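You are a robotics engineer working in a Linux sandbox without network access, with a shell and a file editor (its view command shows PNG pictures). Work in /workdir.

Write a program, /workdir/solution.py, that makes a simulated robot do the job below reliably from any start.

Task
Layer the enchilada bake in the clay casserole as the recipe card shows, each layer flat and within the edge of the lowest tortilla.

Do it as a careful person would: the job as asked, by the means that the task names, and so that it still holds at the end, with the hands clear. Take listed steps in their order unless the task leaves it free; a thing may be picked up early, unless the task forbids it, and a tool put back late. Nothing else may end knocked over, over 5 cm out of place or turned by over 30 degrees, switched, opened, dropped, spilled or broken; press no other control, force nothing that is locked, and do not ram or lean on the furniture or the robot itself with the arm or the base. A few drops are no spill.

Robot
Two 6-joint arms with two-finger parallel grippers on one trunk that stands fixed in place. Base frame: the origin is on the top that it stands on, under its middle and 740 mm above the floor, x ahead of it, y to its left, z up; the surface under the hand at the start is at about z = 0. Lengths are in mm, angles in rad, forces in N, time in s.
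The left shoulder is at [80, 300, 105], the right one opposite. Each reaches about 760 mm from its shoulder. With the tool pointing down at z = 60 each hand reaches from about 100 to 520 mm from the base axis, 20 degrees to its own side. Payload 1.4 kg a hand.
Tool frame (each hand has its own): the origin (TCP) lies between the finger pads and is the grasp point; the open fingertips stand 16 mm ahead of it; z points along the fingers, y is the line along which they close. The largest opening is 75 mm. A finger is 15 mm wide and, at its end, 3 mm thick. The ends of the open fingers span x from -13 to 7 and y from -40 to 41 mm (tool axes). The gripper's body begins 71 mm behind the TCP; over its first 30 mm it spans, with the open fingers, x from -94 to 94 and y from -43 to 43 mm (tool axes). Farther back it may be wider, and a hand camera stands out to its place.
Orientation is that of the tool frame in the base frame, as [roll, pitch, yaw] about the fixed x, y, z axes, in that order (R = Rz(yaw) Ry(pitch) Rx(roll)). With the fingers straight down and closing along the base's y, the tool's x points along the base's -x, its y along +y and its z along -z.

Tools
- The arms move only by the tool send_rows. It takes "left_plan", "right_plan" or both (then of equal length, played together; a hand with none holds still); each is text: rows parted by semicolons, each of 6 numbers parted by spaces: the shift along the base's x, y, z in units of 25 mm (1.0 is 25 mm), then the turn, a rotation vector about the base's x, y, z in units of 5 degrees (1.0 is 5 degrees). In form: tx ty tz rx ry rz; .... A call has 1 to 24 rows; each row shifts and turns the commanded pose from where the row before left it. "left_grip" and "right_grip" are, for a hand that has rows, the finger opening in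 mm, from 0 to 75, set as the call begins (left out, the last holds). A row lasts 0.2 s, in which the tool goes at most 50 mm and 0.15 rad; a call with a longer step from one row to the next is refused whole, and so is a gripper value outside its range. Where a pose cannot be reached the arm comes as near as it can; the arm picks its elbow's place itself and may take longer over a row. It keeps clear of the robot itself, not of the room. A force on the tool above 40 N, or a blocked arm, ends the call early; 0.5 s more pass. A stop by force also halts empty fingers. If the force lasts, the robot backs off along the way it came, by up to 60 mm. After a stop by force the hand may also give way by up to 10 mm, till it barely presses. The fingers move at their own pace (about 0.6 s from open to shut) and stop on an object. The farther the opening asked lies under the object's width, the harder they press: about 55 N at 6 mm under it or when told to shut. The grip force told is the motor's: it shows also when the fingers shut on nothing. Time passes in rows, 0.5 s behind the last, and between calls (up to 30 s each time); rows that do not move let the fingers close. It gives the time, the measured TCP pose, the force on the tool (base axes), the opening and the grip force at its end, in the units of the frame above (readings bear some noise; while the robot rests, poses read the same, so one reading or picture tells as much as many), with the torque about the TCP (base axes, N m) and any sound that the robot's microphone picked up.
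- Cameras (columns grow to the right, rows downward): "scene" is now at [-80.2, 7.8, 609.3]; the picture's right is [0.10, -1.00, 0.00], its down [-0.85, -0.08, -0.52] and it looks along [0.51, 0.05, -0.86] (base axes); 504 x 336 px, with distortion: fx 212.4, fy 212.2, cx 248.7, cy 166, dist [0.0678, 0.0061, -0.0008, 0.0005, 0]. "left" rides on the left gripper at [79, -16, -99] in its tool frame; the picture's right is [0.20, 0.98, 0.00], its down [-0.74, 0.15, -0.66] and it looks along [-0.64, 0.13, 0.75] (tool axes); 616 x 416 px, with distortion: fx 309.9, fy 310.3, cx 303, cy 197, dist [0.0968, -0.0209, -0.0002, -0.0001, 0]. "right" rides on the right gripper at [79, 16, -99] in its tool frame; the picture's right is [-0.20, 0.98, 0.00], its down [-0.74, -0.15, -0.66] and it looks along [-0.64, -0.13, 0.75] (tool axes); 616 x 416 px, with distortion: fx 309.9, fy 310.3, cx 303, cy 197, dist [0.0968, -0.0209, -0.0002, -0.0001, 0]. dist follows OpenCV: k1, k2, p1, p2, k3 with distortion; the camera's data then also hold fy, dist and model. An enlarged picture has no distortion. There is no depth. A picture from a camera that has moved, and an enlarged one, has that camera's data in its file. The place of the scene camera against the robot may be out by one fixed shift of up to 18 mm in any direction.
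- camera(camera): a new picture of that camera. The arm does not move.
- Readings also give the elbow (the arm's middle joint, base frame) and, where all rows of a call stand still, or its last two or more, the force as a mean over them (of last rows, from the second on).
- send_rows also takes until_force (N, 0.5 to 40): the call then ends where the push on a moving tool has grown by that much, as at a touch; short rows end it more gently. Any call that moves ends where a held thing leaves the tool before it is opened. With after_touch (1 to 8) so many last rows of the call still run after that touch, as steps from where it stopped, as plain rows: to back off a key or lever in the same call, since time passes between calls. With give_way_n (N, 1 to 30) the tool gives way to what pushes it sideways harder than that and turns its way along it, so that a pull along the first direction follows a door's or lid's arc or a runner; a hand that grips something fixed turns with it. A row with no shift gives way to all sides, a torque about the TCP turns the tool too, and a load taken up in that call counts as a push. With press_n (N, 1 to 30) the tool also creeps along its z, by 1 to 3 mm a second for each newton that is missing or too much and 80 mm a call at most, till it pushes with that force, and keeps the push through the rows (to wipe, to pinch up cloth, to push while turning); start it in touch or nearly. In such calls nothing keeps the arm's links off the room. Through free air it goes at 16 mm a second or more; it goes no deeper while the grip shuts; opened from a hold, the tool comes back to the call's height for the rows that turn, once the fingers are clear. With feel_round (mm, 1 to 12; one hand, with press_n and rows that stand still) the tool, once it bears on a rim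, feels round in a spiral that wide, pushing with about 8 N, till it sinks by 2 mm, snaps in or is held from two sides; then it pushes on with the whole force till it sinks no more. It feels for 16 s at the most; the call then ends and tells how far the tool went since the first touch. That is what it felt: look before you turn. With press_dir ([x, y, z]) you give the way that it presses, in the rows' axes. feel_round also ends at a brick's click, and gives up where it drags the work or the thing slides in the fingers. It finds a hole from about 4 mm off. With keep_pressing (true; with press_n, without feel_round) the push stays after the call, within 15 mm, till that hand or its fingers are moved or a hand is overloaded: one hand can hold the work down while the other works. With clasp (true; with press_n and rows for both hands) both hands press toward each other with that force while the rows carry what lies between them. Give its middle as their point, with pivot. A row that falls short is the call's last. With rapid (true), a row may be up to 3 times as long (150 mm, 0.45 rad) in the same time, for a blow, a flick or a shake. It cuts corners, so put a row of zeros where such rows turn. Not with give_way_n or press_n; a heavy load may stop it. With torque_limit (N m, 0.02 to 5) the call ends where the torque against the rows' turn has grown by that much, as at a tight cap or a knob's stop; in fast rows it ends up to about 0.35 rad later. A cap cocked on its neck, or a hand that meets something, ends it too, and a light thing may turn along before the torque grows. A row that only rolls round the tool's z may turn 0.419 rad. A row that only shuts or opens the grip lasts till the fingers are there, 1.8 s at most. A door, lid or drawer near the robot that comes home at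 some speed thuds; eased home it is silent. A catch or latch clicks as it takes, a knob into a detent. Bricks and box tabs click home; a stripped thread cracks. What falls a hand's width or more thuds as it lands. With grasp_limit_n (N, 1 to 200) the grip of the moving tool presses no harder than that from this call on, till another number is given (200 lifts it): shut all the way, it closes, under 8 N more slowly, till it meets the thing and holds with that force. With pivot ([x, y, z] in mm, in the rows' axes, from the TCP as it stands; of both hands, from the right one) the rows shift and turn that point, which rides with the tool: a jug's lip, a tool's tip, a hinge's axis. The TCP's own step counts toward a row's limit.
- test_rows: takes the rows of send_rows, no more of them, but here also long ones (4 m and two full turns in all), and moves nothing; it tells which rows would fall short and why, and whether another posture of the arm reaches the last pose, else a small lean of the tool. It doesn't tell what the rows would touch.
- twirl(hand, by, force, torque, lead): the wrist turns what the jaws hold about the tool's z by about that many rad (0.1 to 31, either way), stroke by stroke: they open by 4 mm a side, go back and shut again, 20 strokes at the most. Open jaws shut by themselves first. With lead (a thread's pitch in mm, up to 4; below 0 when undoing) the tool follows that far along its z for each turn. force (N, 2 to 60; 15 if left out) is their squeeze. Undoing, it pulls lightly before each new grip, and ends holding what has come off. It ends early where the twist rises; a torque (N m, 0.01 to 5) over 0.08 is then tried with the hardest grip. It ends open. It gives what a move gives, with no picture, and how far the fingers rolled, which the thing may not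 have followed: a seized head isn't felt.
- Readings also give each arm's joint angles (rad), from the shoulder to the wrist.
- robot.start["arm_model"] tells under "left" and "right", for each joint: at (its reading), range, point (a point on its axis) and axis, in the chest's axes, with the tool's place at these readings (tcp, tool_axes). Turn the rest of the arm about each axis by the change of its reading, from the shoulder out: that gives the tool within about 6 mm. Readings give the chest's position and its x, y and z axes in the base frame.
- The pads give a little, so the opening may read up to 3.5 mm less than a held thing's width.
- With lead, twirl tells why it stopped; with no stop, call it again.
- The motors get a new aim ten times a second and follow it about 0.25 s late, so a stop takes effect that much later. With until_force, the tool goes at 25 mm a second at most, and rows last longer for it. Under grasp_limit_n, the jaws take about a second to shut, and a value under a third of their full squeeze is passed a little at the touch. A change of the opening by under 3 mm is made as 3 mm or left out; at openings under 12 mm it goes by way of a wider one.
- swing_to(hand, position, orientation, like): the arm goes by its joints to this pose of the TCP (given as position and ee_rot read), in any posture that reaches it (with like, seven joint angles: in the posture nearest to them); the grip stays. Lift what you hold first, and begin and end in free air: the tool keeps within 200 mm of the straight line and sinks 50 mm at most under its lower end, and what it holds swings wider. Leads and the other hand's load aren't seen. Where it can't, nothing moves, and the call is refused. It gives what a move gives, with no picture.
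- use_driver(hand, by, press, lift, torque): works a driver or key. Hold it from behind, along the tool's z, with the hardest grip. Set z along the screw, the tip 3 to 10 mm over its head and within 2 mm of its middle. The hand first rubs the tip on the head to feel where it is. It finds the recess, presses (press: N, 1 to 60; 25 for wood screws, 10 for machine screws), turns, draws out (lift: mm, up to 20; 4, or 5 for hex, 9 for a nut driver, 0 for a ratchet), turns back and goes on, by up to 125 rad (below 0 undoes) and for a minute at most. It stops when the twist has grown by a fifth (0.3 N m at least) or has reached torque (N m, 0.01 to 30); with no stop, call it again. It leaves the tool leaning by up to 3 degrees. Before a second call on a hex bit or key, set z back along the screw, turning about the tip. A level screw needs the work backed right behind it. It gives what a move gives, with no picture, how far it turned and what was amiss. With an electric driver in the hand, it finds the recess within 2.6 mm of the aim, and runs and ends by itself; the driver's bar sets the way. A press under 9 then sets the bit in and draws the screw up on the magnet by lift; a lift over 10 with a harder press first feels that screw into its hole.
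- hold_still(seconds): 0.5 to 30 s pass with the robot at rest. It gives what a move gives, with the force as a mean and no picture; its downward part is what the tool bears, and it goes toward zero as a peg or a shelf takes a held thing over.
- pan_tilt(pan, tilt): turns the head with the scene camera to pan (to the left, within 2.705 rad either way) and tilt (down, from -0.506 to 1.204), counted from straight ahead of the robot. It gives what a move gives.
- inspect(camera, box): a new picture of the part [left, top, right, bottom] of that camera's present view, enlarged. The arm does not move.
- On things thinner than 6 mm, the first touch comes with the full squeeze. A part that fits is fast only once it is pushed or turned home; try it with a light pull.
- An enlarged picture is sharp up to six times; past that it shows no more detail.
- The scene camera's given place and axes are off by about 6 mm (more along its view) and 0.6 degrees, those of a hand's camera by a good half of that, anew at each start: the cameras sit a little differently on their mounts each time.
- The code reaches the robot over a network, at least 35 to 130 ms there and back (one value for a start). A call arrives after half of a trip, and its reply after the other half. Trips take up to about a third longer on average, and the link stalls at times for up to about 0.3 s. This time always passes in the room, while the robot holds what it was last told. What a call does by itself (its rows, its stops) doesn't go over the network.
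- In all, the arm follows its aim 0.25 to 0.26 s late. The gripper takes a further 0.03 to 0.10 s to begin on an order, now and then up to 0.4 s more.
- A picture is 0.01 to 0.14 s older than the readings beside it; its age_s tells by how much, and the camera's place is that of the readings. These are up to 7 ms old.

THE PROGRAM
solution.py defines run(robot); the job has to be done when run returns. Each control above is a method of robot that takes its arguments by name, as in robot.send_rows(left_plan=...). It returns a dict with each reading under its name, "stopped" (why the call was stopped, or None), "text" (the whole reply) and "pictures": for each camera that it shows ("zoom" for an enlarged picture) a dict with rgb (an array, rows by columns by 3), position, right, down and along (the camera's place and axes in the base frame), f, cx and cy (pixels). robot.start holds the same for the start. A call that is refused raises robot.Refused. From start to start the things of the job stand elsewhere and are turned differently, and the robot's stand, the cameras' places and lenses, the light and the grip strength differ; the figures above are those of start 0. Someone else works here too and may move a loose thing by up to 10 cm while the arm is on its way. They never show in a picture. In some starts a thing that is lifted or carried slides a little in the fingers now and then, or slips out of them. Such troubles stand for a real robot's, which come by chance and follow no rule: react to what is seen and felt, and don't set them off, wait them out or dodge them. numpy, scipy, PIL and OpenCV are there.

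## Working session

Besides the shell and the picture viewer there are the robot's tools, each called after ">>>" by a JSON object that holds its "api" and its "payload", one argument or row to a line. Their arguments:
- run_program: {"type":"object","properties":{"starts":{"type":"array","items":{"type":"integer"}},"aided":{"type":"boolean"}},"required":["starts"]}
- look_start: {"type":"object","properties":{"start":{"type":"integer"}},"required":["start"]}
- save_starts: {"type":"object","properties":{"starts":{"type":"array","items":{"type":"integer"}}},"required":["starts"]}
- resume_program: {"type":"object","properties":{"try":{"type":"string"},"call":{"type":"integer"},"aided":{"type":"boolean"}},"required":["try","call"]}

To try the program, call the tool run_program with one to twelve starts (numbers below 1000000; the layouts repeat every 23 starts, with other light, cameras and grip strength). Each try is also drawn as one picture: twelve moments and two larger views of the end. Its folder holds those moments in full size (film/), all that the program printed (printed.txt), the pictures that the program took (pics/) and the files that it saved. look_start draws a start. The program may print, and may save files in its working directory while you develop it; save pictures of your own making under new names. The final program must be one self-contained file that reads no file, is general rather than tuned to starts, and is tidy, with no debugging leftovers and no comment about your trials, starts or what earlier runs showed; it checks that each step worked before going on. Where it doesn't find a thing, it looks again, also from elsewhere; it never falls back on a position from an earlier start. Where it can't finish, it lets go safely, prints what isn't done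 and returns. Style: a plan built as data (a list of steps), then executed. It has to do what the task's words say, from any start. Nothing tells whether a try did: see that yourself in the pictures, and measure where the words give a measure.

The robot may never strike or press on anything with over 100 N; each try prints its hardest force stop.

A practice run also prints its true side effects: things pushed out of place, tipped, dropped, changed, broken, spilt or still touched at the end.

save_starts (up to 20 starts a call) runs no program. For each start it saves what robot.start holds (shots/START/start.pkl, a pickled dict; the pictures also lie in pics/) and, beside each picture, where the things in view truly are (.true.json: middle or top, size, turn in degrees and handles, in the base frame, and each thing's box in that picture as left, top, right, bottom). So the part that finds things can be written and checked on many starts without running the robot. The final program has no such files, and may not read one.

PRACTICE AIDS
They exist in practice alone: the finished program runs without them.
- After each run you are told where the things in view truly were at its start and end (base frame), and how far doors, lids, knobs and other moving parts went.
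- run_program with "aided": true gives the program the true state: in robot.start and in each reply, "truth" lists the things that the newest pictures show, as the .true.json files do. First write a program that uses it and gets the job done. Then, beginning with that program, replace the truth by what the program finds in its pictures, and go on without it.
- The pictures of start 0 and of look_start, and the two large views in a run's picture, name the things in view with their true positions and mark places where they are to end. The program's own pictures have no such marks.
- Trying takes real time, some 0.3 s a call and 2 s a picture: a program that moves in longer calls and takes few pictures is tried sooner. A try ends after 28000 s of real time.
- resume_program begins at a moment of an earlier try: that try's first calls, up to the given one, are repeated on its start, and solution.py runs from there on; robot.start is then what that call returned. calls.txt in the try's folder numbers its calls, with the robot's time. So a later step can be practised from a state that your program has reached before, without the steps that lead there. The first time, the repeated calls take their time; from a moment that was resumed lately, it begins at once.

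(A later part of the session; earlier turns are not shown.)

```bash
cd /workdir && cat src/p6_skills.py && cat dev/exp_c.py && cat dev/rp.py && cat mk.sh dev/log.py dev/tail.py
```

```text
# ------------------------------------------------------------------------------------ handling

FINGER_LEAN = np.radians(19)
SHEET_OPENING, UNDER_SHEET, SLIDE_UNDER, SHEET_FORCE = 35.0, 10.5, 6.0, 200.0
PAD_WIDTH, PINCH_MARGIN, PINCH_FORCE = 12.0, 9.0, 4.5
FINGERS_OVER_FLOOR, ABOVE_TOPPING, ABOVE_STACK = 1.0, 45.0, 55.0
LET_GO_ABOVE = 13.0  # the sauced sheets squirt away from under the lightest push, so nothing is pressed down


@dataclass
class Hold:
    """How the hand stands to a thing; each field may also be a row of choices.

    offset leads from the thing's middle to the fingertips: along the heading, to its left, and up.
    """
    offset: np.ndarray
    heading: np.ndarray
    pitch: np.ndarray
    roll: np.ndarray
    opening: np.ndarray

    def __getitem__(self, index):
        return Hold(*(part[index] for part in vars(self).values()))

    def turned(self, heading, pitch):
        same = np.ones_like(heading)
        return Hold(np.outer(same, self.offset), heading, pitch, same * self.roll, same * self.opening)

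    def pose(self, centre, ahead=0.0, up=0.0, out=0.0):
        """The tool's pose, shifted ahead and up, and drawn back along the fingers by out."""
        offset = self.offset + vector(ahead - out * np.cos(self.pitch), 0, up + out * np.sin(self.pitch))
        lean = FINGER_LEAN * abs(np.sin(self.roll))
        return shift(centre) @ spin(Z, self.heading) @ tip_pose(offset, 0, self.pitch, self.roll, lean)

    def above(self, centre, height):
        return self.pose(centre, -0.7 * height * np.cos(self.pitch), height)


def finger_ends(poses, opening):
    """Points on the last 30 mm of both fingers."""
    finger = np.r_[FINGER_OUTLINE[1:6], subdivide(FINGER_OUTLINE[1:6], 4), [[-18, 5, 1]]]
    return np.concatenate([carry(poses @ shift(vector(0, sign * opening / 2, 0)), on_finger(finger, sign, 0))
                           for sign in (-1, 1)], -2)


def beside(points, top, radius):
    """How far the points keep from a low round thing, for each row of them."""
    return np.maximum(norm(points[..., :2] - top[:2]) - radius, 3 * (points[..., Z] - top[Z])).min(-1)


def awkward(arm, holds, place):
    """From 0 where the fingers point away from the shoulder to 1 where they point back at it."""
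    return np.sin((holds.heading - bearing(place - arm.base)) / 2)**2


def crowding(clear):
    return 5 * np.exp(-np.maximum(clear, 0) / 9)


def cheapest(holds, cost, usable, what):
    if not usable.any():
        raise NoRoom(f"there is no room to {what}")
    best = np.where(usable, cost, np.inf).argmin()
    return holds[best], cost[best]


def edge_holds(model, sheet):
    """Ways to take a sheet by its edge, with one finger over it and one under it."""
    heading, aside, pitch, roll = grid(np.radians(np.arange(0, 360, 5)), np.arange(-15, 16, 3.0),
                                       np.radians(np.arange(49, 70, 4)), [-np.pi / 2, np.pi / 2])
    spokes = sheet.outline(model.state) - model.centre(sheet)
    radius = np.interp(heading + np.pi - aside / sheet.kind.radius, bearing(spokes), norm(spokes), period=2 * np.pi)
    opening = np.maximum(SHEET_OPENING, (UNDER_SHEET + 4) / np.cos(pitch))
    lower = vector((UNDER_SHEET - 0.5) / np.tan(pitch) - 2 - np.sqrt(radius**2 - aside**2), aside, -UNDER_SHEET)
    return Hold(lower + opening[:, None] / 2 * vector(np.sin(pitch), 0, np.cos(pitch)), heading, pitch, roll, opening)


def room_in_rack(model, sheet, slats, holds):
    """How far the fingers keep from the slats and from the other sheets as they go in and shut."""
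    centre, pitch, (heading, gap) = model.centre(sheet), SLAT_PITCH[sheet.kind], slats
    points = np.concatenate([finger_ends(holds.pose(centre, ahead), opening) for ahead, opening
                             in ((-SLIDE_UNDER, holds.opening), (0, holds.opening), (0, SHEET_THICKNESS))], -2)
    off_gap = abs(((points - centre) @ level(heading + np.pi / 2) - gap + pitch / 2) % pitch - pitch / 2)
    gaps = [np.maximum((pitch - SLAT_WIDTH) / 2 - off_gap, 3 * (points[..., Z] - SLAT_HEIGHT)).min(-1)]
    return np.min(gaps + [beside(points, model.centre(other) + UP, other.kind.radius)
                          for other in model.known(*SHEETS) if other is not sheet], 0)


def choose_edge(arm, room, sheet, slats, stack):
    """The best way to take a sheet off its rack, among those in which it can also be laid on the stack."""
    centre = arm.model.centre(sheet)
    holds = edge_holds(arm.model, sheet)
    holds = holds[joint_room(arm.model.joints(holds.pose(centre))) > 0]
    spare = room_in_rack(arm.model, sheet, slats, holds)
    holds, spare = holds[spare > 1.5], spare[spare > 1.5]
    way = np.array([holds.pose(centre), holds.pose(centre, -SLIDE_UNDER, 20, 28)])
    clear = room.pose_clearance(arm, way, SHEET_OPENING, low=True).min(0)
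    cost = (abs(holds.offset[:, Y]) / 15 + abs(np.degrees(holds.pitch) - 57) / 7
            + awkward(arm, holds, centre) + crowding(clear) - 0.6 * np.minimum(spare, 6))
    for roll in np.unique(holds.roll):
        typical = Hold(vector(20 - sheet.kind.radius, 0, 9), 0, 0, roll, SHEET_OPENING)
        try:
            cost[holds.roll == roll] += choose_trailing(arm, room, sheet.kind, typical, stack, 10)[1]
        except NoRoom:
            clear[holds.roll == roll] = 0
    return cheapest(holds, cost, clear > 7, f"take the {sheet.kind.name}")[0]


def peeling(arm, room, kind, hold, centre):
    """Poses that lift a sheet off its rack, tipping the hand over no more than the wrist needs."""
    poses = []
    for part in np.linspace(0.1, 1, 8):
        pitches = hold.pitch + np.radians(np.arange(0, 70, 2))
        holds = hold.turned(np.full_like(pitches, hold.heading), pitches)
        options = holds.pose(centre, 40 * part, 2 * kind.radius * part)
        usable = room.pose_clearance(arm, options, SHEET_THICKNESS, low=True) > 9
        if not usable.any():
            break
        hold = holds[usable.argmax()]
        poses.append(options[usable.argmax()])
    return poses


def hanging(kind):
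    """Points round the room that a thing takes up under the fingertips."""
    if kind in TOPPINGS:
        return ring(-6 * UP, kind.radius + 4, 8)
    return np.r_[ring((20 - kind.radius) * UP, kind.radius, 8), ring((15 - 2 * kind.radius) * UP, 30, 6)]


def trailing(kind, hold, stack):
    """Poses that bring a hanging sheet over the stack, set its far edge down and draw it out flat."""
    free, sunk = kind.radius - hold.offset[..., X], np.clip(DISH.height - stack[Z], 0, kind.radius)
    at_rim = np.sqrt(sunk * (2 * kind.radius - sunk)) + 8
    short = max(kind.radius + 15 - np.sqrt((DISH.radius - RIM_WIDTH)**2 - at_rim**2), 10)  # the rim would fold it back
    way = [(free - short - 8, free + max(sunk + 9, 16)), (free - short + 3, free - 4),
           (0.58 * free - short, 0.62 * free - 9), (10, 11), (0, 0)]
    return np.array([hold.pose(stack, ahead, up) for ahead, up in way])


def choose_trailing(arm, room, kind, hold, stack, least=2):
    turn, pitch = grid(np.radians(np.arange(-120, 121, 8)), np.radians(np.arange(46, 75, 4)))
    holds = hold.turned(bearing(stack - arm.base) + turn, pitch)
    way = np.r_[trailing(kind, holds, stack), [holds.pose(stack, out=27), holds.pose(stack, up=50, out=34)]]
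    clear = room.pose_clearance(arm, way, 12, low=True).min(0)
    cost = abs(turn) / 2 + abs(np.degrees(pitch) - 58) / 7 + crowding(clear)
    return cheapest(holds, cost, clear > least, f"lay the {kind.name}")


def pinches(kind, turns):
    """For each turn of the heading from a topping's own x: the best place for the pads, its width, and how unsure."""
    cells = np.arange(-26, 26.1, 0.5)
    pad, best = int(PAD_WIDTH), []
    for turn in turns:
        points = vector(cells[:, None], cells[None, :], 0) @ spin(Z, turn)[:3, :3].T
        shape = kind.covers(points[..., X], points[..., Y])
        faces, touches, slants = [], [], []
        for sign in (-1, 1):
            profile = sliding_window_view(np.where(shape, sign * cells, -30).max(1), 2 * pad + 1)
            faces.append(profile.max(1))
            touching = profile > faces[-1][:, None] - 0.8
            touches.append((touching * cells[52 - pad:53 + pad]).sum(1) / touching.sum(1))
            slants.append(abs(np.gradient(gaussian_filter(faces[-1], 2), 0.5)))
        ahead, width = cells[pad:-pad], faces[0] + faces[1]
        off_middle = abs(ahead - cells @ shape.sum(1) / shape.sum())
        unsure = abs(touches[0] - touches[1]) / 8 + off_middle / 12 + np.minimum(slants[0] + slants[1], 3)
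        unsure = uniform_filter1d(np.where(width > 12, unsure, 9), 13)
        i = unsure.argmin()
        near = slice(max(i - 8, 0), i + 9)
        left, right = faces[1][near].max(), faces[0][near].max()
        best.append((ahead[i], (left - right) / 2, left + right, unsure[i]))
    return np.transpose(best)


def leans(lie, heading):
    """A topping's tilt up along a heading, and across it."""
    return lie.tilt * np.cos(heading - lie.uphill), lie.tilt * abs(np.sin(heading - lie.uphill))


def choose_pinch(arm, room, topping):
    """The best way to take a topping between the fingertips."""
    model, kind, lie = arm.model, topping.kind, topping.lie
    centre, headings = model.centre(topping), np.radians(np.arange(0, 360, 5))
    which, pitch, short = grid(range(len(headings)), np.radians(np.r_[42:50:1.5, 52:91:4]), [0, 0.5, 1])
    ahead, aside, width, unsure = pinches(kind, headings - topping.yaw)[:, which]
    rise, sway = leans(lie, headings[which])
    ahead += TOPPING_THICKNESS / 2 * np.sin(rise)
    depth = np.minimum(TOPPING_THICKNESS - ahead * np.tan(rise), centre[Z]) - FINGERS_OVER_FLOOR
    flat = np.interp(np.degrees(pitch + rise), [46, 56, 72, 90], [1, 0.45, 0.1, 0])  # flat fingers must reach well past
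    offset = vector(ahead - 1.5 + flat * (15.5 - 10 * short), aside, 5.6 * np.cos(pitch) - depth)
    holds = Hold(offset, headings[which], pitch, 0 * pitch, width + 2 * PINCH_MARGIN)
    points = finger_ends(holds.pose(centre), holds.opening)
    over_slate = (points - centre) @ level(lie.uphill) > lie.edge - 3
    shallower = np.maximum(over_slate * (SLATE_HEIGHT + FINGERS_OVER_FLOOR - points[..., Z]), 0).max(-1)
    holds.offset[:, Z] += shallower
    way = np.array([holds.pose(centre), holds.above(centre, ABOVE_TOPPING)])
    clear = room.pose_clearance(arm, way, 60, low=True).min(0)
    others = [(model.centre(other), other.kind.radius) for other in model.known(*TOPPINGS) if other is not topping]
    spare = np.min([beside(points, *other) for other in others + room.racks], 0)
    cost = (unsure * (1.5 + flat * (1.5 + 3 * short)) + short * flat + abs(np.degrees(pitch + rise) - 72) / 15
            + (np.degrees(sway) / 7)**2 + shallower / 1.5 + awkward(arm, holds, centre) / 2
            + crowding(clear) - np.minimum(spare, 8) / 4)
    return cheapest(holds, cost, clear > 3, f"take the {kind.name}")[0]


def as_if_level(hold, topping, tip_from_middle):
    """How a topping is held, told as if it lay level, and a little lower for what stays unsure of its tilt."""
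    rise, sway = leans(topping.lie, hold.heading)
    offset = tip_from_middle @ (spin(Z, hold.heading) @ spin(Y, -rise))[:3, :3]
    offset[Y] = hold.offset[Y]
    offset[Z] += topping.kind.radius * (sway + topping.lie.tilt / 4)
    return replace(hold, offset=offset, pitch=hold.pitch + rise)


def choose_setting(arm, room, kind, hold, spot):
    """The best way to set a topping down with its face at the spot, tilted as little as can be."""
    heading, tilt = grid(np.radians(np.arange(0, 360, 6)), np.radians(np.arange(-24, 25, 3)))
    holds = hold.turned(heading, hold.pitch + tilt)
    holds.offset[:, Z] += LET_GO_ABOVE + 0.8 * kind.radius * abs(np.sin(tilt))
    way = np.array([holds.pose(spot), holds.above(spot, ABOVE_STACK / 2), holds.above(spot, ABOVE_STACK)])
    clear = room.pose_clearance(arm, way, hold.opening, low=True).min(0)
    cost = abs(np.degrees(tilt)) / 6 + awkward(arm, holds, spot) + crowding(clear)
    return cheapest(holds, cost, clear > 5, f"set the {kind.name} down")

def _true_aside(c, hold):
    rb = c.head.robot; c.head.close_up(c.room.dish, 135); kind = c.held.kind if c.held else c._kind
    d = _truth(rb, DISH, c.room.dish)
    if not d: return 0
    d = at_height(np.array(d['centre'], float), 0)
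    L = [t for t in rb.truth if kind.name[:4] in t['name'] and norm((t['centre'] - d)[:2]) < 70]
    if not L: dbg('   N none'); return 0
    t = max(L, key=lambda t: t['centre'][2]); e = (t['centre'] - d - c.off_centre) @ spin(Z, hold.heading)[:3, :3]
    rb.notes.append(('zoom', len(rb.calls) - 1, rb.tag, c.busy.name, dict(vars(hold)), [c.room.dish, c.off_centre, c.busy.joints], c.height, bool(c.held)))
    dbg('   N', 'y', _r(hold.offset[1], 1), 'tip', _r((c.busy.tip - c.stack(c.busy)) @ spin(Z, hold.heading)[:3, :3], 1), 'e', _r(e), t['lies_open'], c.busy.opening)
    c._kind, c._hold = kind, hold
    return e[1]
Cook.sheet_aside = _true_aside
_lay = Cook.lay_sheet
def _lay2(c, kind): _lay(c, kind); _true_aside(c, c._hold)
Cook.lay_sheet = _lay2
"""Replay helper: Run(name) gives snaps with shots and models."""
import pickle, glob, os, sys, json, numpy as np, cv2
os.environ['OMP_NUM_THREADS']='1'
sys.path.insert(0,'/workdir')
exec(''.join(open(f).read() for f in sorted(glob.glob('/workdir/src/p*.py'))))
from mont import mont
np.set_printoptions(precision=1, suppress=True, linewidth=170)
KINDS={k.name:k for k in (DISH,*SHEETS,*TOPPINGS)}
def rgb(f): return cv2.imread(f)[...,::-1].copy()
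class Run:
    def __init__(s,name):
        s.dir=f'/workdir/runs/{name}'; s.name=name
        s.st,s.calls=pickle.load(open(s.dir+'/log.pkl','rb')); s.snaps=pickle.load(open(s.dir+'/snaps.pkl','rb'))
        files=[f for f in sorted(glob.glob(s.dir+'/pics/*.png'),key=lambda f:int(os.path.basename(f).split('_')[0])) if not os.path.basename(f).startswith('000')]
        cams=[i for i,c in enumerate(s.calls) if c[3].get('pictures')]
        s.file=dict(zip(cams,files))
        for c in s.st['pictures']: s.st['pictures'][c]['rgb']=rgb(f'{s.dir}/pics/000_{c}.png')
        class R: start=s.st
        s.R=R
    def arms(s,k,before=False):
        """both arms as at snap k (state right after the look, before any fitting)"""
        arms={n:Arm(s.R,n) for n in SIDES}
        for n,a in arms.items():
            sn=[x for x in s.snaps[:k+1] if x['h']==n]
            if not sn: continue
            x=sn[-1]; m=a.model
            m.state=x['state'].copy(); m.covariance=x['cov'].astype(float); m.last=x['q']
            m.covariance=(m.covariance+m.covariance.T)/2+np.diag(np.diag(m.covariance))*1e-5
            m.landmarks=[Landmark(KINDS[nm],ix.copy(),y,su,Lie(**li[0]) if li and li[0] else Lie()) for nm,ix,y,su,*li in x['marks']]
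            a.joints=a.aim=x['q']; a.opening=x['w']
        return arms
    def get(s,k):
        x=s.snaps[k]; arms=s.arms(k); a=arms[x['h']]
        room=Room(list(arms.values())); room.dish,room.card,room.back_wall,room.right_wall,room.racks=x['room']
        shot=Shot(rgb(s.file[x['i']]),x['q'],a.model.free_view(x['w']))
        return a,room,shot,x
    def truth(s,k): return s.calls[s.snaps[k]['i']][3].get('truth') or []
    def img(s,k): return cv2.imread(s.file[s.snaps[k]['i']])
    def list(s,f=lambda x:True):
        for k,x in enumerate(s.snaps):
            if f(x): print(k,x['i']+1,x['h'][0],x['step'][:28],'/'.join(x['fn'][:2]),round(x['w']))
#!/bin/bash
cat src/p*.py dev/log.py $1 dev/tail.py > solution.py


import pickle, builtins, time
np.set_printoptions(precision=1, suppress=True, linewidth=170)
_dbg = open('dbg.txt', 'w')
def dbg(*a): builtins.print(*a, file=_dbg, flush=True)
LIMIT = 1200
class Spy:
    def __init__(s, robot):
        s.robot, s.start, s.Refused, s.calls, s.time = robot, robot.start, robot.Refused, [], 0
        s.truth = robot.start.get('truth'); s.tag = ''
    def __getattr__(s, name):
        def call(**kw):
            if s.time > LIMIT: raise TimeoutError('dev limit')
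            r = getattr(s.robot, name)(**kw)
            s.calls.append((name, kw, s.tag, {k: ({c: {a: b for a, b in p.items() if a != 'rgb'} for c, p in v.items()} if k == 'pictures' else v) for k, v in r.items()}))
            s.time = r.get('time', s.time)
            if r.get('pictures') and r.get('truth'): s.truth = r['truth']
            w = [l for l in r['text'].split('\n') if 'short' in l or 'reach' in l or 'leant' in l or 'sound' in l or 'heard' in l]
            if r['stopped'] or w: dbg('   !!', len(s.calls), r['stopped'], w)
            return r
        return call
    def zoom(s, p, size=260):
        c = s.start['pictures']['scene']; v = np.array(p) - c['position']; d = v @ c['along']
        x, y = v @ c['right'] / d, v @ c['down'] / d; k = 1 + c['dist'][0] * (x * x + y * y)
        u, w = c['cx'] + c['f'] * x * k, c['cy'] + c['f'] * y * k; hw = c['f'] * size / d / 2
        H, W = c['rgb'].shape[:2]
        b = [int(max(0, u - hw)), int(max(0, w - hw * 2 / 3)), int(min(W - 1, u + hw)), int(min(H - 1, w + hw * 2 / 3))]
        if b[2] > b[0] + 10 and b[3] > b[1] + 10: s.inspect(camera='scene', box=b)
    def true(s, name, near):
        L = [t for t in s.truth or [] if name in t['name']]
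        return min(L, key=lambda t: norm(np.array(t['centre']) - near)) if L else None
    def save(s):
        st = {k: ({c: {a: b for a, b in p.items() if a != 'rgb'} for c, p in v.items()} if k == 'pictures' else v) for k, v in s.start.items()}
        pickle.dump((st, s.calls), open('log.pkl', 'wb'))
import inspect as _inspect, traceback
_run = run
def print(*a): builtins.print(*a); dbg('  >>', *a)
def _r(v, n=0): return str(np.round(np.asarray(v, float), n).astype(int if n == 0 else float).tolist()).replace(' ', '')
def _truth(robot, kind, near):
    L = [t for t in robot.truth or [] if kind.name[:4] in t['name'] or (kind is DISH and 'cass' in t['name'])]
    return min(L, key=lambda t: norm((np.array(t['centre']) - near) * [1, 1, 3]), default=None)
def _err(robot, m, l):
    t = _truth(robot, l.kind, m.centre(l))
    return l.kind.name[:2] + (_r((m.centre(l) - t['centre'] - 5 * UP)[:3 if l.kind in TOPPINGS else 2]) if t else '?')
def _hook(owner, name, after):
    old = getattr(owner, name) if owner else globals()[name]
    def new(*a, **k):
        r = old(*a, **k); after(r, *a, **k); return r
    setattr(owner, name, new) if owner else globals().__setitem__(name, new)
def _hooks(robot):
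    S = robot.S = dict(cook=None, all=list(robot.truth or []))
    _hook(Cook, '__init__', lambda r, c, rb: S.update(cook=c))
    def looked(shot, arm, *a, **k):
        c, m = S['cook'], arm.model
        fn = [f.function for f in _inspect.stack(0) if hasattr(Cook, f.function)]
        S['all'] += [t for t in robot.truth or [] if not any(o['name'] == t['name'] and norm(np.array(o['centre']) - t['centre']) < 8 for o in S['all'])]
        robot.snaps.append(dict(i=len(robot.calls) - 1, fn=fn, h=arm.name, q=shot.joints, w=arm.opening, state=m.state.copy(), cov=m.covariance.astype(np.float32),
                                marks=[(l.kind.name, l.index, l.yaw, l.support, l.lie and vars(l.lie)) for l in m.landmarks], height=c.height, off=c.off_centre, step=robot.tag,
                                held=c.held and c.held.kind.name, room=(c.room.dish, c.room.card, c.room.back_wall, c.room.right_wall, list(c.room.racks))))
    _hook(Arm, 'look', looked)
    old = Cook.attempt
    def attempt(c, step):
        robot.tag = step.words; dbg('==', step.words, 't', round(robot.time), 'cpu', round(time.process_time())); return old(c, step)
    Cook.attempt = attempt
    def surveyed(r, c):
        keep, robot.truth = robot.truth, S['all']
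        dbg('  ', *[a.name[0] + ': ' + ' '.join(_err(robot, a.model, l) for l in a.model.landmarks) for a in c.arms], 'card', _r(place_of(c.room.card)[:2]), 'walls', c.room.right_wall, c.room.back_wall)
        robot.truth = keep
    _hook(Cook, 'survey', surveyed)
    _hook(None, 'find_card', lambda r, *a: dbg('   card', round(r[1], 2)))
    _hook(None, 'find_wall', lambda r, *a: dbg('   wall', round(r[1], 2)))
    _hook(None, 'find_slats', lambda r, m, sh, l, ab: dbg('   slats', _r(np.degrees(r[0])), 'gap', r[1], 'racks', [t['yaw'] for t in S['all'] if 'rack' in t['name']][:2], _err(robot, m, l)))
    def hold(h): return 'hd %s p %s r %s off %s w %s' % (*(_r(np.degrees(v)) for v in (h.heading, h.pitch, h.roll)), _r(h.offset, 1), _r(h.opening))
    _hook(None, 'choose_edge', lambda h, arm, room, l, sl, st: dbg('   edge', arm.name, _r(arm.model.centre(l)), hold(h), 'spare', _r(room_in_rack(arm.model, l, sl, h), 1)))
    _hook(None, 'choose_pinch', lambda h, arm, room, l: dbg('   pinch', arm.name, _r(arm.model.centre(l)), _err(robot, arm.model, l), 'tilt', _r(np.degrees(leans(l.lie, h.heading))), 'turn', _r(np.degrees(h.heading - l.yaw) % 180), hold(h),
          'clear', _r(room.pose_clearance(arm, h.pose(arm.model.centre(l))[None], 60, True))))
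    def gripped(r, arm, w, **k):
        dbg('   grip', _r(w), '->', arm.opening, 'tip', _r(arm.tip, 1), 'hd', _r(np.degrees(bearing(arm.pose[:3, 2]))), 'p', _r(np.degrees(np.arcsin(-arm.pose[2, 2]))), 'F', _r(arm.force), robot.calls[-1][3].get(arm.name + '_gripper_force'))
    _hook(Arm, 'grip', gripped)
    def note(what):
        def after(r, *a, **k):
            h = r[0] if isinstance(r, tuple) else r
            robot.notes.append((what, len(robot.calls), robot.tag, a[0].name, dict(vars(h)), [x for x in a if isinstance(x, np.ndarray)], len(a)))
        return after
    for name in ('choose_trailing', 'choose_setting', 'choose_edge', 'choose_pinch'): _hook(None, name, note(name))
    _hook(Cook, 'take_sheet', lambda r, c, k: dbg('   held', _r(c.held.hold.offset, 1), 'tip', _r(c.held.arm.tip), c.held.arm.opening))
    _hook(Cook, 'take_topping', lambda r, c, k: dbg('   held', _r(c.held.hold.offset, 1), c.held.arm.opening))
    def result(r, c, kind):
        d = _truth(robot, DISH, c.room.dish)
        if not d: return
        d = np.array(d['centre'], float)
        L = [t for t in robot.truth if kind.name[:4] in t['name'] and norm((t['centre'] - d)[:2]) < 110]
        dbg('   RESULT', 'dish', _r((c.busy.model.centre(c.busy.model.known(DISH)[0]) - d)[:2]), 'off', _r(c.off_centre[:2], 1), 'h', c.height,
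            *[_r(t['centre'] - at_height(d, 0)) + (' top %s open %s' % (t.get('top_z'), t.get('lies_open')) if kind in SHEETS else ' tilt %s' % t.get('tilt')) for t in L])
    _hook(Cook, 'check_sheet', result); _hook(Cook, 'check_toppings', result)
def run(robot):
    robot = Spy(robot); robot.snaps = []; robot.notes = []; _hooks(robot)
    try: _run(robot)
    except Exception: dbg(traceback.format_exc())
    dbg('end', robot.time, 'calls', len(robot.calls), 'pics', len(robot.snaps), 'cpu', round(time.process_time())); robot.save(); pickle.dump(robot.snaps, open('snaps.pkl', 'wb')); pickle.dump(robot.notes, open('notes.pkl', 'wb'))
```

```bash
cd /workdir && cat src/p4_vision.py && cat src/p3_arm.py
```

```text
# -------------------------------------------------------------------------------------- seeing

TABLE = vector(np.arange(60, 760, 20)[:, None], np.arange(-860, 861, 20), TOPPING_THICKNESS)


@dataclass(eq=False)
class Sighting:
    kind: Kind
    centre: np.ndarray
    pixel: np.ndarray
    yaw: float
    score: float
    lie: Lie = None


class TopView:
    """A shot redrawn on a plane: for each cell its place and its colour, and whether it is seen."""

    def __init__(self, model, shot, centre, half, step, flattest=0.35, slope=(0, 0, 0)):
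        self.model, self.shot, self.camera, self.step = model, shot, model.camera(shot.joints), step
        self.eye = place_of(self.camera)
        cells = np.arange(-(half // step), half // step + 1) * step
        x, y = cells[:, None], cells[None, :]
        self.places = centre + vector(x, y, x * slope[X] + y * slope[Y])
        pixels = np.clip(model.project(self.camera, self.places), -9, 9999).astype(np.float32)
        rays = self.eye - self.places
        self.seen = lookup(shot.free, pixels) & (rays[..., Z] > flattest * norm(rays))
        self.rgb = cv2.remap(np.float32(shot.rgb), pixels, None, cv2.INTER_LINEAR)

    def channel(self, tint):
        return tinted(self.rgb, tint)

    def disc(self, radius):
        return cv2.getStructuringElement(cv2.MORPH_ELLIPSE, (2 * int(radius / self.step) + 1,) * 2)

    def shows_well(self, points, margin=22):
        """Which of the points are seen from near and from above, with all that lies round them."""
        rays = self.eye - self.places
        well = np.uint8(self.seen & (norm(rays) < 380) & (rays[..., Z] > 0.6 * norm(rays)))
        well = cv2.erode(well, self.disc(margin), borderType=cv2.BORDER_CONSTANT, borderValue=0)
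        return lookup(well > 0, (points - self.places[0, 0])[..., 1::-1] / self.step)

    def smoothed(self, image, blur):
        seen = np.float32(self.seen)
        total, weight = (cv2.GaussianBlur(part, (0, 0), blur / self.step) for part in (image * seen, seen))
        return total / (weight + 1e-6)

    def slopes(self, tint, blur, faint):
        """The way in which the tint grows at each cell; about 1 long at any edge that is more than faint."""
        image = self.channel(tint)
        slopes = np.array(np.gradient(self.smoothed(image, blur) - self.smoothed(image, 4 * blur))) * 3.5 * blur / self.step
        return np.float32(slopes * self.seen / (maximum_filter(np.hypot(*slopes), 3) + faint))

    def match(self, slopes, covers, size, yaw, fewest):
        """For each cell, how well the edges about it fit the shape; less where under that share of it shows."""
        half = int(size / self.step) + 4
        fine = (np.arange(-3 * half - 1, 3 * half + 2) / 3) * self.step
        x, y = fine[:, None], fine[None, :]
        shape = np.float32(covers(x * np.cos(yaw) + y * np.sin(yaw), y * np.cos(yaw) - x * np.sin(yaw)))
        edges = np.array(np.gradient(cv2.GaussianBlur(shape, (0, 0), 1.8)[1::3, 1::3]))
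        fit, shown = (sum(cv2.filter2D(image, -1, kernel, borderType=cv2.BORDER_CONSTANT) for image, kernel in pairs)
                      for pairs in (zip(slopes, edges), [(np.float32(self.seen), np.hypot(*edges))]))
        return fit / np.maximum(shown, fewest * np.hypot(*edges).sum())

    def greenness(self, kind):
        """For each cell, how much of what lies about it is as green as this kind of thing."""
        green = np.uint8(self.seen & (self.channel(GREEN) > self.shot.plain_green + kind.greener[0]))
        green = cv2.morphologyEx(cv2.medianBlur(green, 3), cv2.MORPH_CLOSE, self.disc(0.7 * kind.radius))
        return cv2.GaussianBlur(np.float32(green), (0, 0), 0.55 * kind.radius / self.step, borderType=cv2.BORDER_CONSTANT)

    def find(self, kind, least, fewest=0.8, yaws=None):
        """The things of this kind that show here, the clearest first."""
        if yaws is None or not kind.face:
            yaws = np.radians(np.arange(0, 360, 12)) if kind.face else [0.0]
        if kind is JALAPENO:
            scores = self.greenness(kind)[None]
        else:
            slopes = self.slopes(kind.tint, 0.9 * self.step, 0.25 if kind in SHEETS else 0.08)
            scores = np.array([self.match(slopes, kind.covers, kind.radius, yaw, fewest) for yaw in yaws])
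        score = scores.max(0)
        peaks = (score > least) & (score == maximum_filter(score, int(kind.radius / self.step) * 2 + 1))
        sightings = []
        for i, j in np.argwhere(peaks[1:-1, 1:-1]) + 1:
            turn = scores[:, i, j].argmax()
            between_cells = vector(summit(*scores[turn, i - 1:i + 2, j]), summit(*scores[turn, i, j - 1:j + 2]), 0)
            centre = self.places[i, j] + self.step * between_cells
            sightings.append(Sighting(kind, centre, self.model.project(self.camera, centre[None])[0],
                                      yaws[turn], score[i, j]))
        return sorted(sightings, key=lambda sighting: -sighting.score)


def summit(before, at, after):
    """Where the parabola through three evenly spaced values peaks, counted from the middle one."""
    return float(np.clip((after - before) / (4 * at - 2 * before - 2 * after + 1e-9), -0.5, 0.5))


def tints_at(model, shot, tint, points):
    """The tint in which a shot shows these points; NaN where it doesn't show them."""
    pixels = model.project(model.camera(shot.joints), points) + 0.5
    index = np.clip(pixels, 0, model.lens.size - 1).astype(int)
    return np.where(lookup(shot.free, pixels), tinted(shot.rgb[index[..., 1], index[..., 0]], tint), np.nan)


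def ring_tint(model, shot, tint, centre, radius, percentile=50):
    values = tints_at(model, shot, tint, ring(centre, radius, 36))
    return np.nanpercentile(values, percentile) if np.isfinite(values).any() else np.nan


def share_shown(model, shot, landmark, flattest=0.4):
    """How much of a landmark's outline the shot should show."""
    camera, outline = model.camera(shot.joints), landmark.outline(model.state)
    rays = place_of(camera) - outline
    return (lookup(shot.free, model.project(camera, outline)) & (rays[:, Z] > flattest * norm(rays))).mean()


def follow_rounds(model, shot):
    """Fits the round things that should be in view; gives those that turn out not to be there."""
    shares = {landmark: share_shown(model, shot, landmark) for landmark in model.known(*ROUNDS)}
    shown = [landmark for landmark in shares if shares[landmark] > 0.2]
    before = model.state, model.covariance
    model.fit_rounds(shot, shown)
    missed = [landmark for landmark in shown if landmark.support < 0.35]
    if missed:
        model.state, model.covariance = before
        model.fit_rounds(shot, [landmark for landmark in shown if landmark not in missed])
    return [landmark for landmark in missed if shares[landmark] > 0.5]


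def sight_rounds(model, shot):
    """The casserole and the sheets that a shot shows, the clearest first."""
    eye = place_of(model.camera(shot.joints))
    high = TopView(model, shot, at_height(eye, DISH.height), 500, 6, 0.4)
    low = TopView(model, shot, at_height(eye, TORTILLA.height), 480, 4, 0.4)
    dishes = [s for s in high.find(DISH, 0.36, 0.6)
              if ring_tint(model, shot, RED, s.centre, DISH.radius - RIM_WIDTH / 2) > 0.44]
    sheets = [s for kind in SHEETS for s in low.find(kind, 0.28, 0.6)
              if ring_tint(model, shot, RED, s.centre, 0.8 * kind.radius) < 0.55]
    return dishes[:1] + sorted(sheets, key=lambda s: -s.score)


def spot_rounds(model, shot, rough=False):
    """Brings the round things' landmarks up to date with a shot; rough is for an arm not yet calibrated."""
    sightings = sight_rounds(model, shot)
    again = {model.nearest(sighting.kind, sighting.centre, 45): sighting.pixel for sighting in sightings[::-1]}
    again.pop(None, None)
    if rough and again:
        model.fit_points(shot, list(again), list(again.values()), 6.0)
    for landmark in follow_rounds(model, shot):
        model.drop(landmark)
    for sighting in sightings:
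        kind = sighting.kind
        centre = model.locate(shot, sighting.pixel, kind.height)
        if any(norm(model.centre(other) - centre) < 0.7 * (kind.radius + other.kind.radius)
               for other in model.known(*ROUNDS)):
            continue
        before = model.state, model.covariance
        landmark = model.add(kind, centre)
        model.fit_rounds(shot, [landmark], (16, 8, 4, 3))
        if landmark.support < (0.55 if kind is DISH else 0.7):
            model.drop(landmark)
            model.state, model.covariance = before


def looks_right(model, shot, sighting):
    """Whether a sighting has the hue of its kind."""
    low, high = sighting.kind.greener
    return not sighting.kind.face or low < ring_tint(model, shot, GREEN, sighting.centre, 7) - shot.plain_green < high


def stands_out(model, shot, sighting):
    """Whether a topping's face is paler than nearly all that lies around it."""
    kind, centre = sighting.kind, sighting.centre
    return not kind.face or (ring_tint(model, shot, kind.tint, centre, 7, 60)
                             > ring_tint(model, shot, kind.tint, centre, kind.radius + 8, 80) + 0.04)


def find_slate(model, shot, centre, radius):
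    """The dark slate about a place, as a corner: for both edges, the heading into it and how far off they run."""
    around = np.concatenate([ring(np.zeros(3), radius + out, 48) for out in (4, 9, 14, 20, 26)])
    slate = np.nan_to_num(np.sign(0.28 - tints_at(model, shot, WARM, centre + around)))
    if (slate > 0).sum() < 8:
        return np.zeros(2), np.full(2, 99.0)
    headings, edges = np.radians(np.arange(0, 360, 3)), np.arange(-56.0, 50)
    beyond = np.float32(1 + np.tanh(((level(headings) @ around.T)[:, None] - edges[:, None]) / 2))
    score = (beyond * np.float32(slate)) @ np.roll(beyond, -30, 0).transpose(0, 2, 1)
    turn, *offs = np.unravel_index(score.argmax(), score.shape)
    headings = headings[turn] + np.array([0, np.pi / 2])
    to_eye = place_of(model.camera(shot.joints)) - centre
    return headings, edges[offs] + SLATE_HEIGHT * np.maximum(-level(headings) @ to_eye / to_eye[Z], 0)


def find_lie(model, shot, sighting):
    """How a topping lies: on the table, on the slate, or leaning on the slate's edge."""
    kind = sighting.kind
    headings, edges = find_slate(model, shot, at_height(sighting.centre, SLATE_HEIGHT), kind.radius)
    uphill, edge = headings[edges.argmax()], edges.max()
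    if edges.min() > 0:
        uphill, edge = bearing(edges @ level(headings)), norm(edges)
    x, y = grid(*[np.arange(-26, 26.5)] * 2)
    along = (vector(x, y, 0) @ level(uphill - sighting.yaw))[kind.covers(x, y)]
    if edge < along.mean() + 1.5:
        return Lie(uphill, edge, 0.0, TOPPING_THICKNESS + SLATE_HEIGHT)
    tilts = np.radians(np.arange(40, 5, -1))
    reaches = SLATE_HEIGHT / np.tan(tilts) + TOPPING_THICKNESS * np.sin(tilts) + along.min() * np.cos(tilts)
    tilt = np.interp(edge, reaches, tilts)
    tilt *= SLATE_HEIGHT / np.sin(tilt) < np.ptp(along) + 1
    return Lie(uphill, edge, tilt, TOPPING_THICKNESS * np.cos(tilt) - along.min() * np.sin(tilt))


def set_on(model, shot, sighting, lie):
    """The sighting, moved to the middle of the topping's face if it lies like that."""
    depth = 0 if sighting.kind.face else TOPPING_THICKNESS / 2 * lie.normal
    centre = model.locate(shot, sighting.pixel, (lie.height * UP - depth)[Z]) + depth
    return replace(sighting, centre=centre, lie=lie)


def face_pixel(model, shot, sighting):
    return model.project(model.camera(shot.joints), sighting.centre[None])[0]


def sight_toppings(model, shot, room, centre, half, step):
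    """The toppings that a shot shows about a place, each at the height of what it lies on."""
    view = TopView(model, shot, at_height(centre, TOPPING_THICKNESS + SLATE_HEIGHT / 2), half, step, 0.3)
    view.seen &= room.open_table(view.places, view.eye)
    sightings = []
    for sighting in sorted((s for kind in TOPPINGS for s in view.find(kind, 0.33)), key=lambda s: -s.score):
        if looks_right(model, shot, sighting) and all(norm(s.centre - sighting.centre) > 22 for s in sightings):
            for _ in range(2):
                sighting = set_on(model, shot, sighting, find_lie(model, shot, sighting))
            sightings.append(sighting)
    return view, sightings


def spot_toppings(model, shot, room, centre, half, step=1.5):
    """Brings the toppings' landmarks about a place up to date with a shot."""
    view, sightings = sight_toppings(model, shot, room, centre, half, step)
    room.looks += view.shows_well(TABLE)
    seen = {}
    for landmark in model.known(*TOPPINGS):
        place = model.centre(landmark)
        same = next((s for s in sightings if s.kind is landmark.kind and norm((s.centre - place)[:2]) < 22), None)
        if view.shows_well(place) and not (same and abs(same.lie.height - landmark.lie.height) < 2.5):
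            model.drop(landmark)
            landmark = same and model.add(same.kind, same.centre, 1.0)
        if same:
            sightings.remove(same)
            seen[landmark] = same
    for sighting in sightings:
        ray = view.eye - sighting.centre
        if sighting.score > 0.42 and ray[Z] > 0.45 * norm(ray) and stands_out(model, shot, sighting):
            seen[model.add(sighting.kind, sighting.centre, 1.0)] = sighting
    for landmark, sighting in seen.items():
        if landmark.lie is None or view.shows_well(sighting.centre):
            landmark.yaw, landmark.lie = sighting.yaw, sighting.lie
    if seen:
        model.fit_points(shot, list(seen), [face_pixel(model, shot, sighting) for sighting in seen.values()], 2.0)


def follow_topping(model, shot, topping):
    """Fits a known topping in a close and slanting shot; False where the shot shows that it has gone."""
    kind, centre, lie = topping.kind, model.centre(topping), topping.lie
    view = TopView(model, shot, centre, 55, 1.0, 0.15, lie.slope * bool(kind.face))
    for sighting in view.find(kind, 0.27, yaws=topping.yaw + np.radians([-12, 0, 12])):
        if norm(sighting.centre - centre) < 16 and looks_right(model, shot, sighting):
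            pixel = sighting.pixel if kind.face else face_pixel(model, shot, set_on(model, shot, sighting, lie))
            model.fit_points(shot, [topping], [pixel], 3.0)
            return True
    ray = view.eye - centre
    return min(ray @ lie.normal, ray[Z]) < 0.35 * norm(ray)


def find_slats(model, shots, landmark, about=None):
    """The heading of the slats under a sheet, and how far to the left of its middle a gap runs."""
    centre, pitch = model.centre(landmark), SLAT_PITCH[landmark.kind]
    headings = np.radians(np.arange(-90, 90, 0.5))
    across = level(headings + np.pi / 2)[:, :2].T
    waves = np.array([1, 2, 3]) * 2j * np.pi / pitch
    echoes = aligned = 0
    for shot in shots:
        view = TopView(model, shot, at_height(centre, SLAT_HEIGHT), 122, 1.5, 0.5)
        slopes = np.array(np.gradient(2 * view.smoothed(view.channel(BRIGHT), 1.2)))
        slopes *= view.seen / (maximum_filter(np.hypot(*slopes), 7) + 0.1)
        usable = (np.hypot(*slopes) > 0.2) & (norm(view.places - centre) < 122)
        for sheet in model.known(*SHEETS):
            usable &= norm(view.places - model.centre(sheet)) > sheet.kind.radius + 5
        top, slopes = view.places[usable], slopes[:, usable].T
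        foot = top + (top - view.eye) * SLAT_HEIGHT / (view.eye[Z] - SLAT_HEIGHT)
        top, foot = ((points - centre)[:, :2] @ across for points in (top, foot))
        rise = slopes @ across
        slat = np.where(rise > 0, np.minimum(top, foot) - SLAT_WIDTH / 2, np.maximum(top, foot) + SLAT_WIDTH / 2)
        weight = rise**16 / norm(slopes)[:, None]**12
        echoes = echoes + np.array([(weight * np.exp(wave * slat)).sum(0) for wave in waves])
        aligned = aligned + weight.sum(0)
    gaps = np.arange(-pitch / 2, pitch / 2, 0.25)
    score = (echoes.T @ np.exp(-np.outer(waves, gaps + pitch / 2))).real
    square = (aligned[:180] + aligned[180:]).argmax()
    best = max(square, square + 180, key=lambda i: score[i].max() if about is None else abs(np.cos(headings[i] - about)))
    return headings[best], gaps[score[best].argmax()]


def contrast(views, room, tint, inner, *outers):
    """For each row of points, how steadily the tint is higher at the inner ones than at all the outer ones."""
    votes = []
    for model, shot in views:
        values = tints_at(model, shot, tint, np.array([inner, *outers]))
        vote = np.tanh((values[0] - np.maximum(values[1], np.fmax.reduce(values[1:]))) / 0.12)
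        eye = place_of(model.camera(shot.joints))
        votes.append(np.where((norm(inner - eye) > 750) | room.hides(inner, eye), np.nan, vote))
    votes = np.concatenate(votes, -1)
    return np.nansum(votes, -1) / (np.isfinite(votes).sum(-1) + inner.shape[-2])


def find_card(views, room):
    """The pose of the middle of the recipe card's lower edge, from its border and its nine round pictures."""
    def border(inset):
        side, upright = CARD_WIDTH / 2 - inset, np.linspace(12, 200, 8)
        return np.r_[vector(0, side, upright), vector(0, -side, upright), vector(0, np.linspace(-200, 200, 14), inset)]

    def pictures(radius):
        column, row, angle = grid([106, -29, -163], [60, 147, 235], np.radians(np.arange(0, 360, 60)))
        return vector(0, column + radius * np.cos(angle), row + radius * np.sin(angle))

    best, sweeps = np.array([550.0, 0.0, 0.0]), [(12, (18, 36, 0), 9), (6, (3, 3, 4), 6), (2, (3, 4, 3), 4)]
    if room.card is not None:
        best, sweeps = at_height(place_of(room.card), bearing(room.card[:3, X])), sweeps[1:]
    room = replace(room, card=None)
    for step, counts, margin in sweeps:
        options = best + np.transpose(grid(*(np.arange(-n, n + 1) for n in counts))) * step * np.array([1, 1, 0.004])
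        poses = shift(at_height(options, 0)) @ spin(Z, options[:, 2])
        faces = poses @ spin(Y, CARD_LEAN)
        score = (contrast(views, room, PALE, carry(faces, border(margin)), carry(faces, border(-margin)))
                 + 2 * contrast(views, room, WARM, carry(faces, pictures(33 - margin)), carry(faces, pictures(33 + margin))))
        best = options[score.argmax()]
    return poses[score.argmax()], score.max() / 3


def find_wall(views, room, start, end, outward):
    """How far outward from the line between two points the wooden top ends, and how clear that is."""
    distances = np.arange(0, 650, 3.0)
    lines = np.linspace(start, end, 30) + distances[:, None, None] * outward
    score = contrast(views, room, WARM, *(lines + beyond * outward for beyond in (-9, 9, 60, 150, 280)))
    score = np.convolve(score, np.ones(5) / 5, "same")
    return distances[score.argmax()], score.max()


class Head:
    """The head's camera, which can watch the casserole while a hand is in it."""

    def __init__(self, robot):
        self.robot, self.whole = robot, robot.start["pictures"]["scene"]

    @staticmethod
    def project(picture, points):
        axes = np.transpose([picture["right"], picture["down"], picture["along"]])
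        return Lens(picture).pixels((points - picture["position"]) @ axes)

    def close_up(self, centre, radius):
        pixels = self.project(self.whole, ring(centre, radius, 16))
        box = np.clip([pixels.min(0), pixels.max(0)], 0, Lens(self.whole).size - 1)
        return self.robot.inspect(camera="scene", box=box.astype(int).ravel().tolist())["pictures"]["zoom"]


# -------------------------------------------------------------------------------------- motion

class Stopped(Trouble):
    """A move ended early."""


class NoRoom(Trouble):
    """A move can't be planned."""


class Slipped(Trouble):
    """What the fingers held is gone."""


def eased(count):
    """Shares of a move, row by row, that begin and end gently."""
    t = np.arange(1, count + 1) / count
    return t - 0.6 * np.sin(2 * np.pi * t) / (2 * np.pi)


def pose_step(a, b):
    """The shift and the turn from one pose to the next, in the base's axes."""
    turn = Rotation.from_matrix(b[:3, :3] @ a[:3, :3].T).as_rotvec()
    return place_of(b) - place_of(a), turn


def between(a, b, shares):
    move, turn = pose_step(a, b)
    return np.array([make_pose(place_of(a) + share * move, Rotation.from_rotvec(share * turn).as_matrix() @ a[:3, :3])
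                     for share in shares])


class Arm:
    """Moves one arm to true poses, making up for its errors and its joints' friction."""

    FRICTION = np.array([0.005, 0.012, 0.011, 0.008, 0.008, 0.007])
    LEVER = np.array([350, 400, 350, 240, 170, 45])

    def __init__(self, robot, name):
        self.robot, self.name, self.side = robot, name, SIDES[name]
        self.base = arm_base(self.side)
        self.read(robot.start)
        self.aim, self.shots = self.joints, []
        self.lags = np.array([-self.FRICTION, self.FRICTION])
        self.model = Calibration(self.side, self.joints, robot.start["pictures"][name])

    def read(self, reply):
        axes = Rotation.from_euler("xyz", reply[f"{self.name}_ee_rot"]).as_matrix()
        self.joints = solve_joints(self.side, make_pose(reply[f"{self.name}_position"], axes))
        if np.isnan(self.joints).any():
            self.joints = np.delete(reply[f"{self.name}_joint angles"], 2)
        self.opening = float(reply[f"{self.name}_gripper_width"])
        self.force = np.array(reply[f"{self.name}_wrist_force"])

    @property
    def pose(self):
        return self.model.tool(self.joints)

    @property
    def tip(self):
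        return tip_of(self.pose)

    def send(self, aims, grip=None, **options):
        aims = np.clip(aims, JOINT_RANGE[:, 0] + 0.004, JOINT_RANGE[:, 1] - 0.004)
        poses = tool_pose(self.side, np.r_[[self.aim], aims])
        rows = []
        for a, b in zip(poses, poses[1:]):
            move, turn = pose_step(a, b)
            parts = int(max(norm(move) / 48, norm(turn) / 0.145)) + 1
            rows += [" ".join(f"{v:.4f}" for v in np.r_[move / 25, np.degrees(turn) / 5] / parts)] * parts
        if grip is not None:
            options[f"{self.name}_grip"] = float(grip)
        for first in range(0, len(rows), 24):
            reply = self.robot.send_rows(**{f"{self.name}_plan": ";".join(rows[first:first + 24])}, **options)
            self.read(reply)
            if reply["stopped"]:
                self.aim = self.joints
                raise (Slipped if "left the tool" in reply["stopped"] else Stopped)(reply["stopped"])
            if "out of reach" in reply["text"]:
                self.aim = self.joints
                raise Stopped(f"the {self.name} arm fell short")
        self.aim = aims[-1]

    def friction(self):
        """The joints' mean lag behind their aims, and what friction adds to it either way."""
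        return self.lags.mean(0), np.maximum((self.lags[1] - self.lags[0]) / 2, self.FRICTION / 2)

    def follow(self, path, **options):
        """Goes through these joint angles, a row each, aiming past them by the friction."""
        if np.isnan(path).any():
            raise Trouble(f"the {self.name} arm does not reach there")
        mean, friction = self.friction()
        load = np.clip((self.aim - self.joints - mean) / friction, -1, 1)
        aims = []
        for q, step in zip(path, np.diff(np.r_[[self.joints], path], axis=0)):
            load = np.clip(load + step / 0.0015, -1, 1)
            aims.append(q + mean + load * friction)
        self.send(np.array(aims), **options)

    def glide(self, *poses, pace=15.0, pause=0, **options):
        """Goes in straight lines through the poses, at about pace mm a row, and pauses for some rows."""
        corners = [self.pose, *poses]
        lengths = [max(norm(move), 200 * norm(turn), 1e-6) for move, turn in map(pose_step, corners, corners[1:])]
        ends = np.cumsum(lengths)
        way = []
        for gone in eased(int(ends[-1] // pace) + 1) * ends[-1]:
            leg = min(np.searchsorted(ends, gone), len(poses) - 1)
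            way.extend(between(corners[leg], corners[leg + 1], [1 - (ends[leg] - gone) / lengths[leg]]))
        self.follow(self.model.joints(np.array(way + pause * way[-1:])), **options)

    def joint_path(self, start, end, pace):
        change = end - start
        fine = tool_pose(self.side, np.linspace(start, end, 20))
        length = norm(np.diff(place_of(fine), axis=0)).sum()
        turn = sum(norm(pose_step(a, b)[1]) for a, b in zip(fine, fine[1:]))
        count = int(max(length / pace, max(turn, abs(change).max()) * 280 / pace)) + 1
        return start + eased(count)[:, None] * change

    def swing(self, stations, pace=28.0, **options):
        """Goes by its joints through the stations, in free air, and learns how far they lag."""
        stations = [self.joints, *stations]
        self.follow(np.concatenate([self.joint_path(a, b, pace) for a, b in zip(stations, stations[1:])]), **options)
        moved = np.outer([-1, 1], stations[-1] - stations[-2]) > 0.08
        self.lags += 0.25 * moved * np.clip(self.aim - self.joints - self.lags, -0.012, 0.012)

    def settle(self, pose, within=1.5, tries=3, lower=0.0):
        """Nudges the joints that friction has left short of the pose; the tips may stay that much lower."""
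        goal = self.model.joints(pose)
        mean, friction = self.friction()
        for _ in range(tries):
            off = self.tip - tip_of(pose)
            if norm(off - np.clip(off[Z], -lower, 0) * UP) < within:
                return
            short = goal - self.joints
            way = np.sign(short)
            push = np.clip((self.aim - self.joints - mean) * way, 0.9 * friction, 2.2 * friction)
            nudge = (abs(short) * self.LEVER > 0.45 * within) * (goal + mean + way * push - self.aim)
            self.send(self.aim + np.outer([0.5, 1, 1, 1], nudge))

    def creep(self, pose, pace=6.0, **leeway):
        self.glide(pose, pace=pace, pause=1)
        self.settle(pose, **leeway)

    def grip(self, opening, **options):
        self.send([self.aim] * 2, grip=opening, **options)

    def look(self):
        self.send([self.aim])
        picture = self.robot.camera(camera=self.name)["pictures"][self.name]
        self.model.move_on(self.joints)
        self.shots = self.shots[-29:] + [Shot(picture["rgb"], self.joints, self.model.free_view(self.opening))]
        return self.shots[-1]
```

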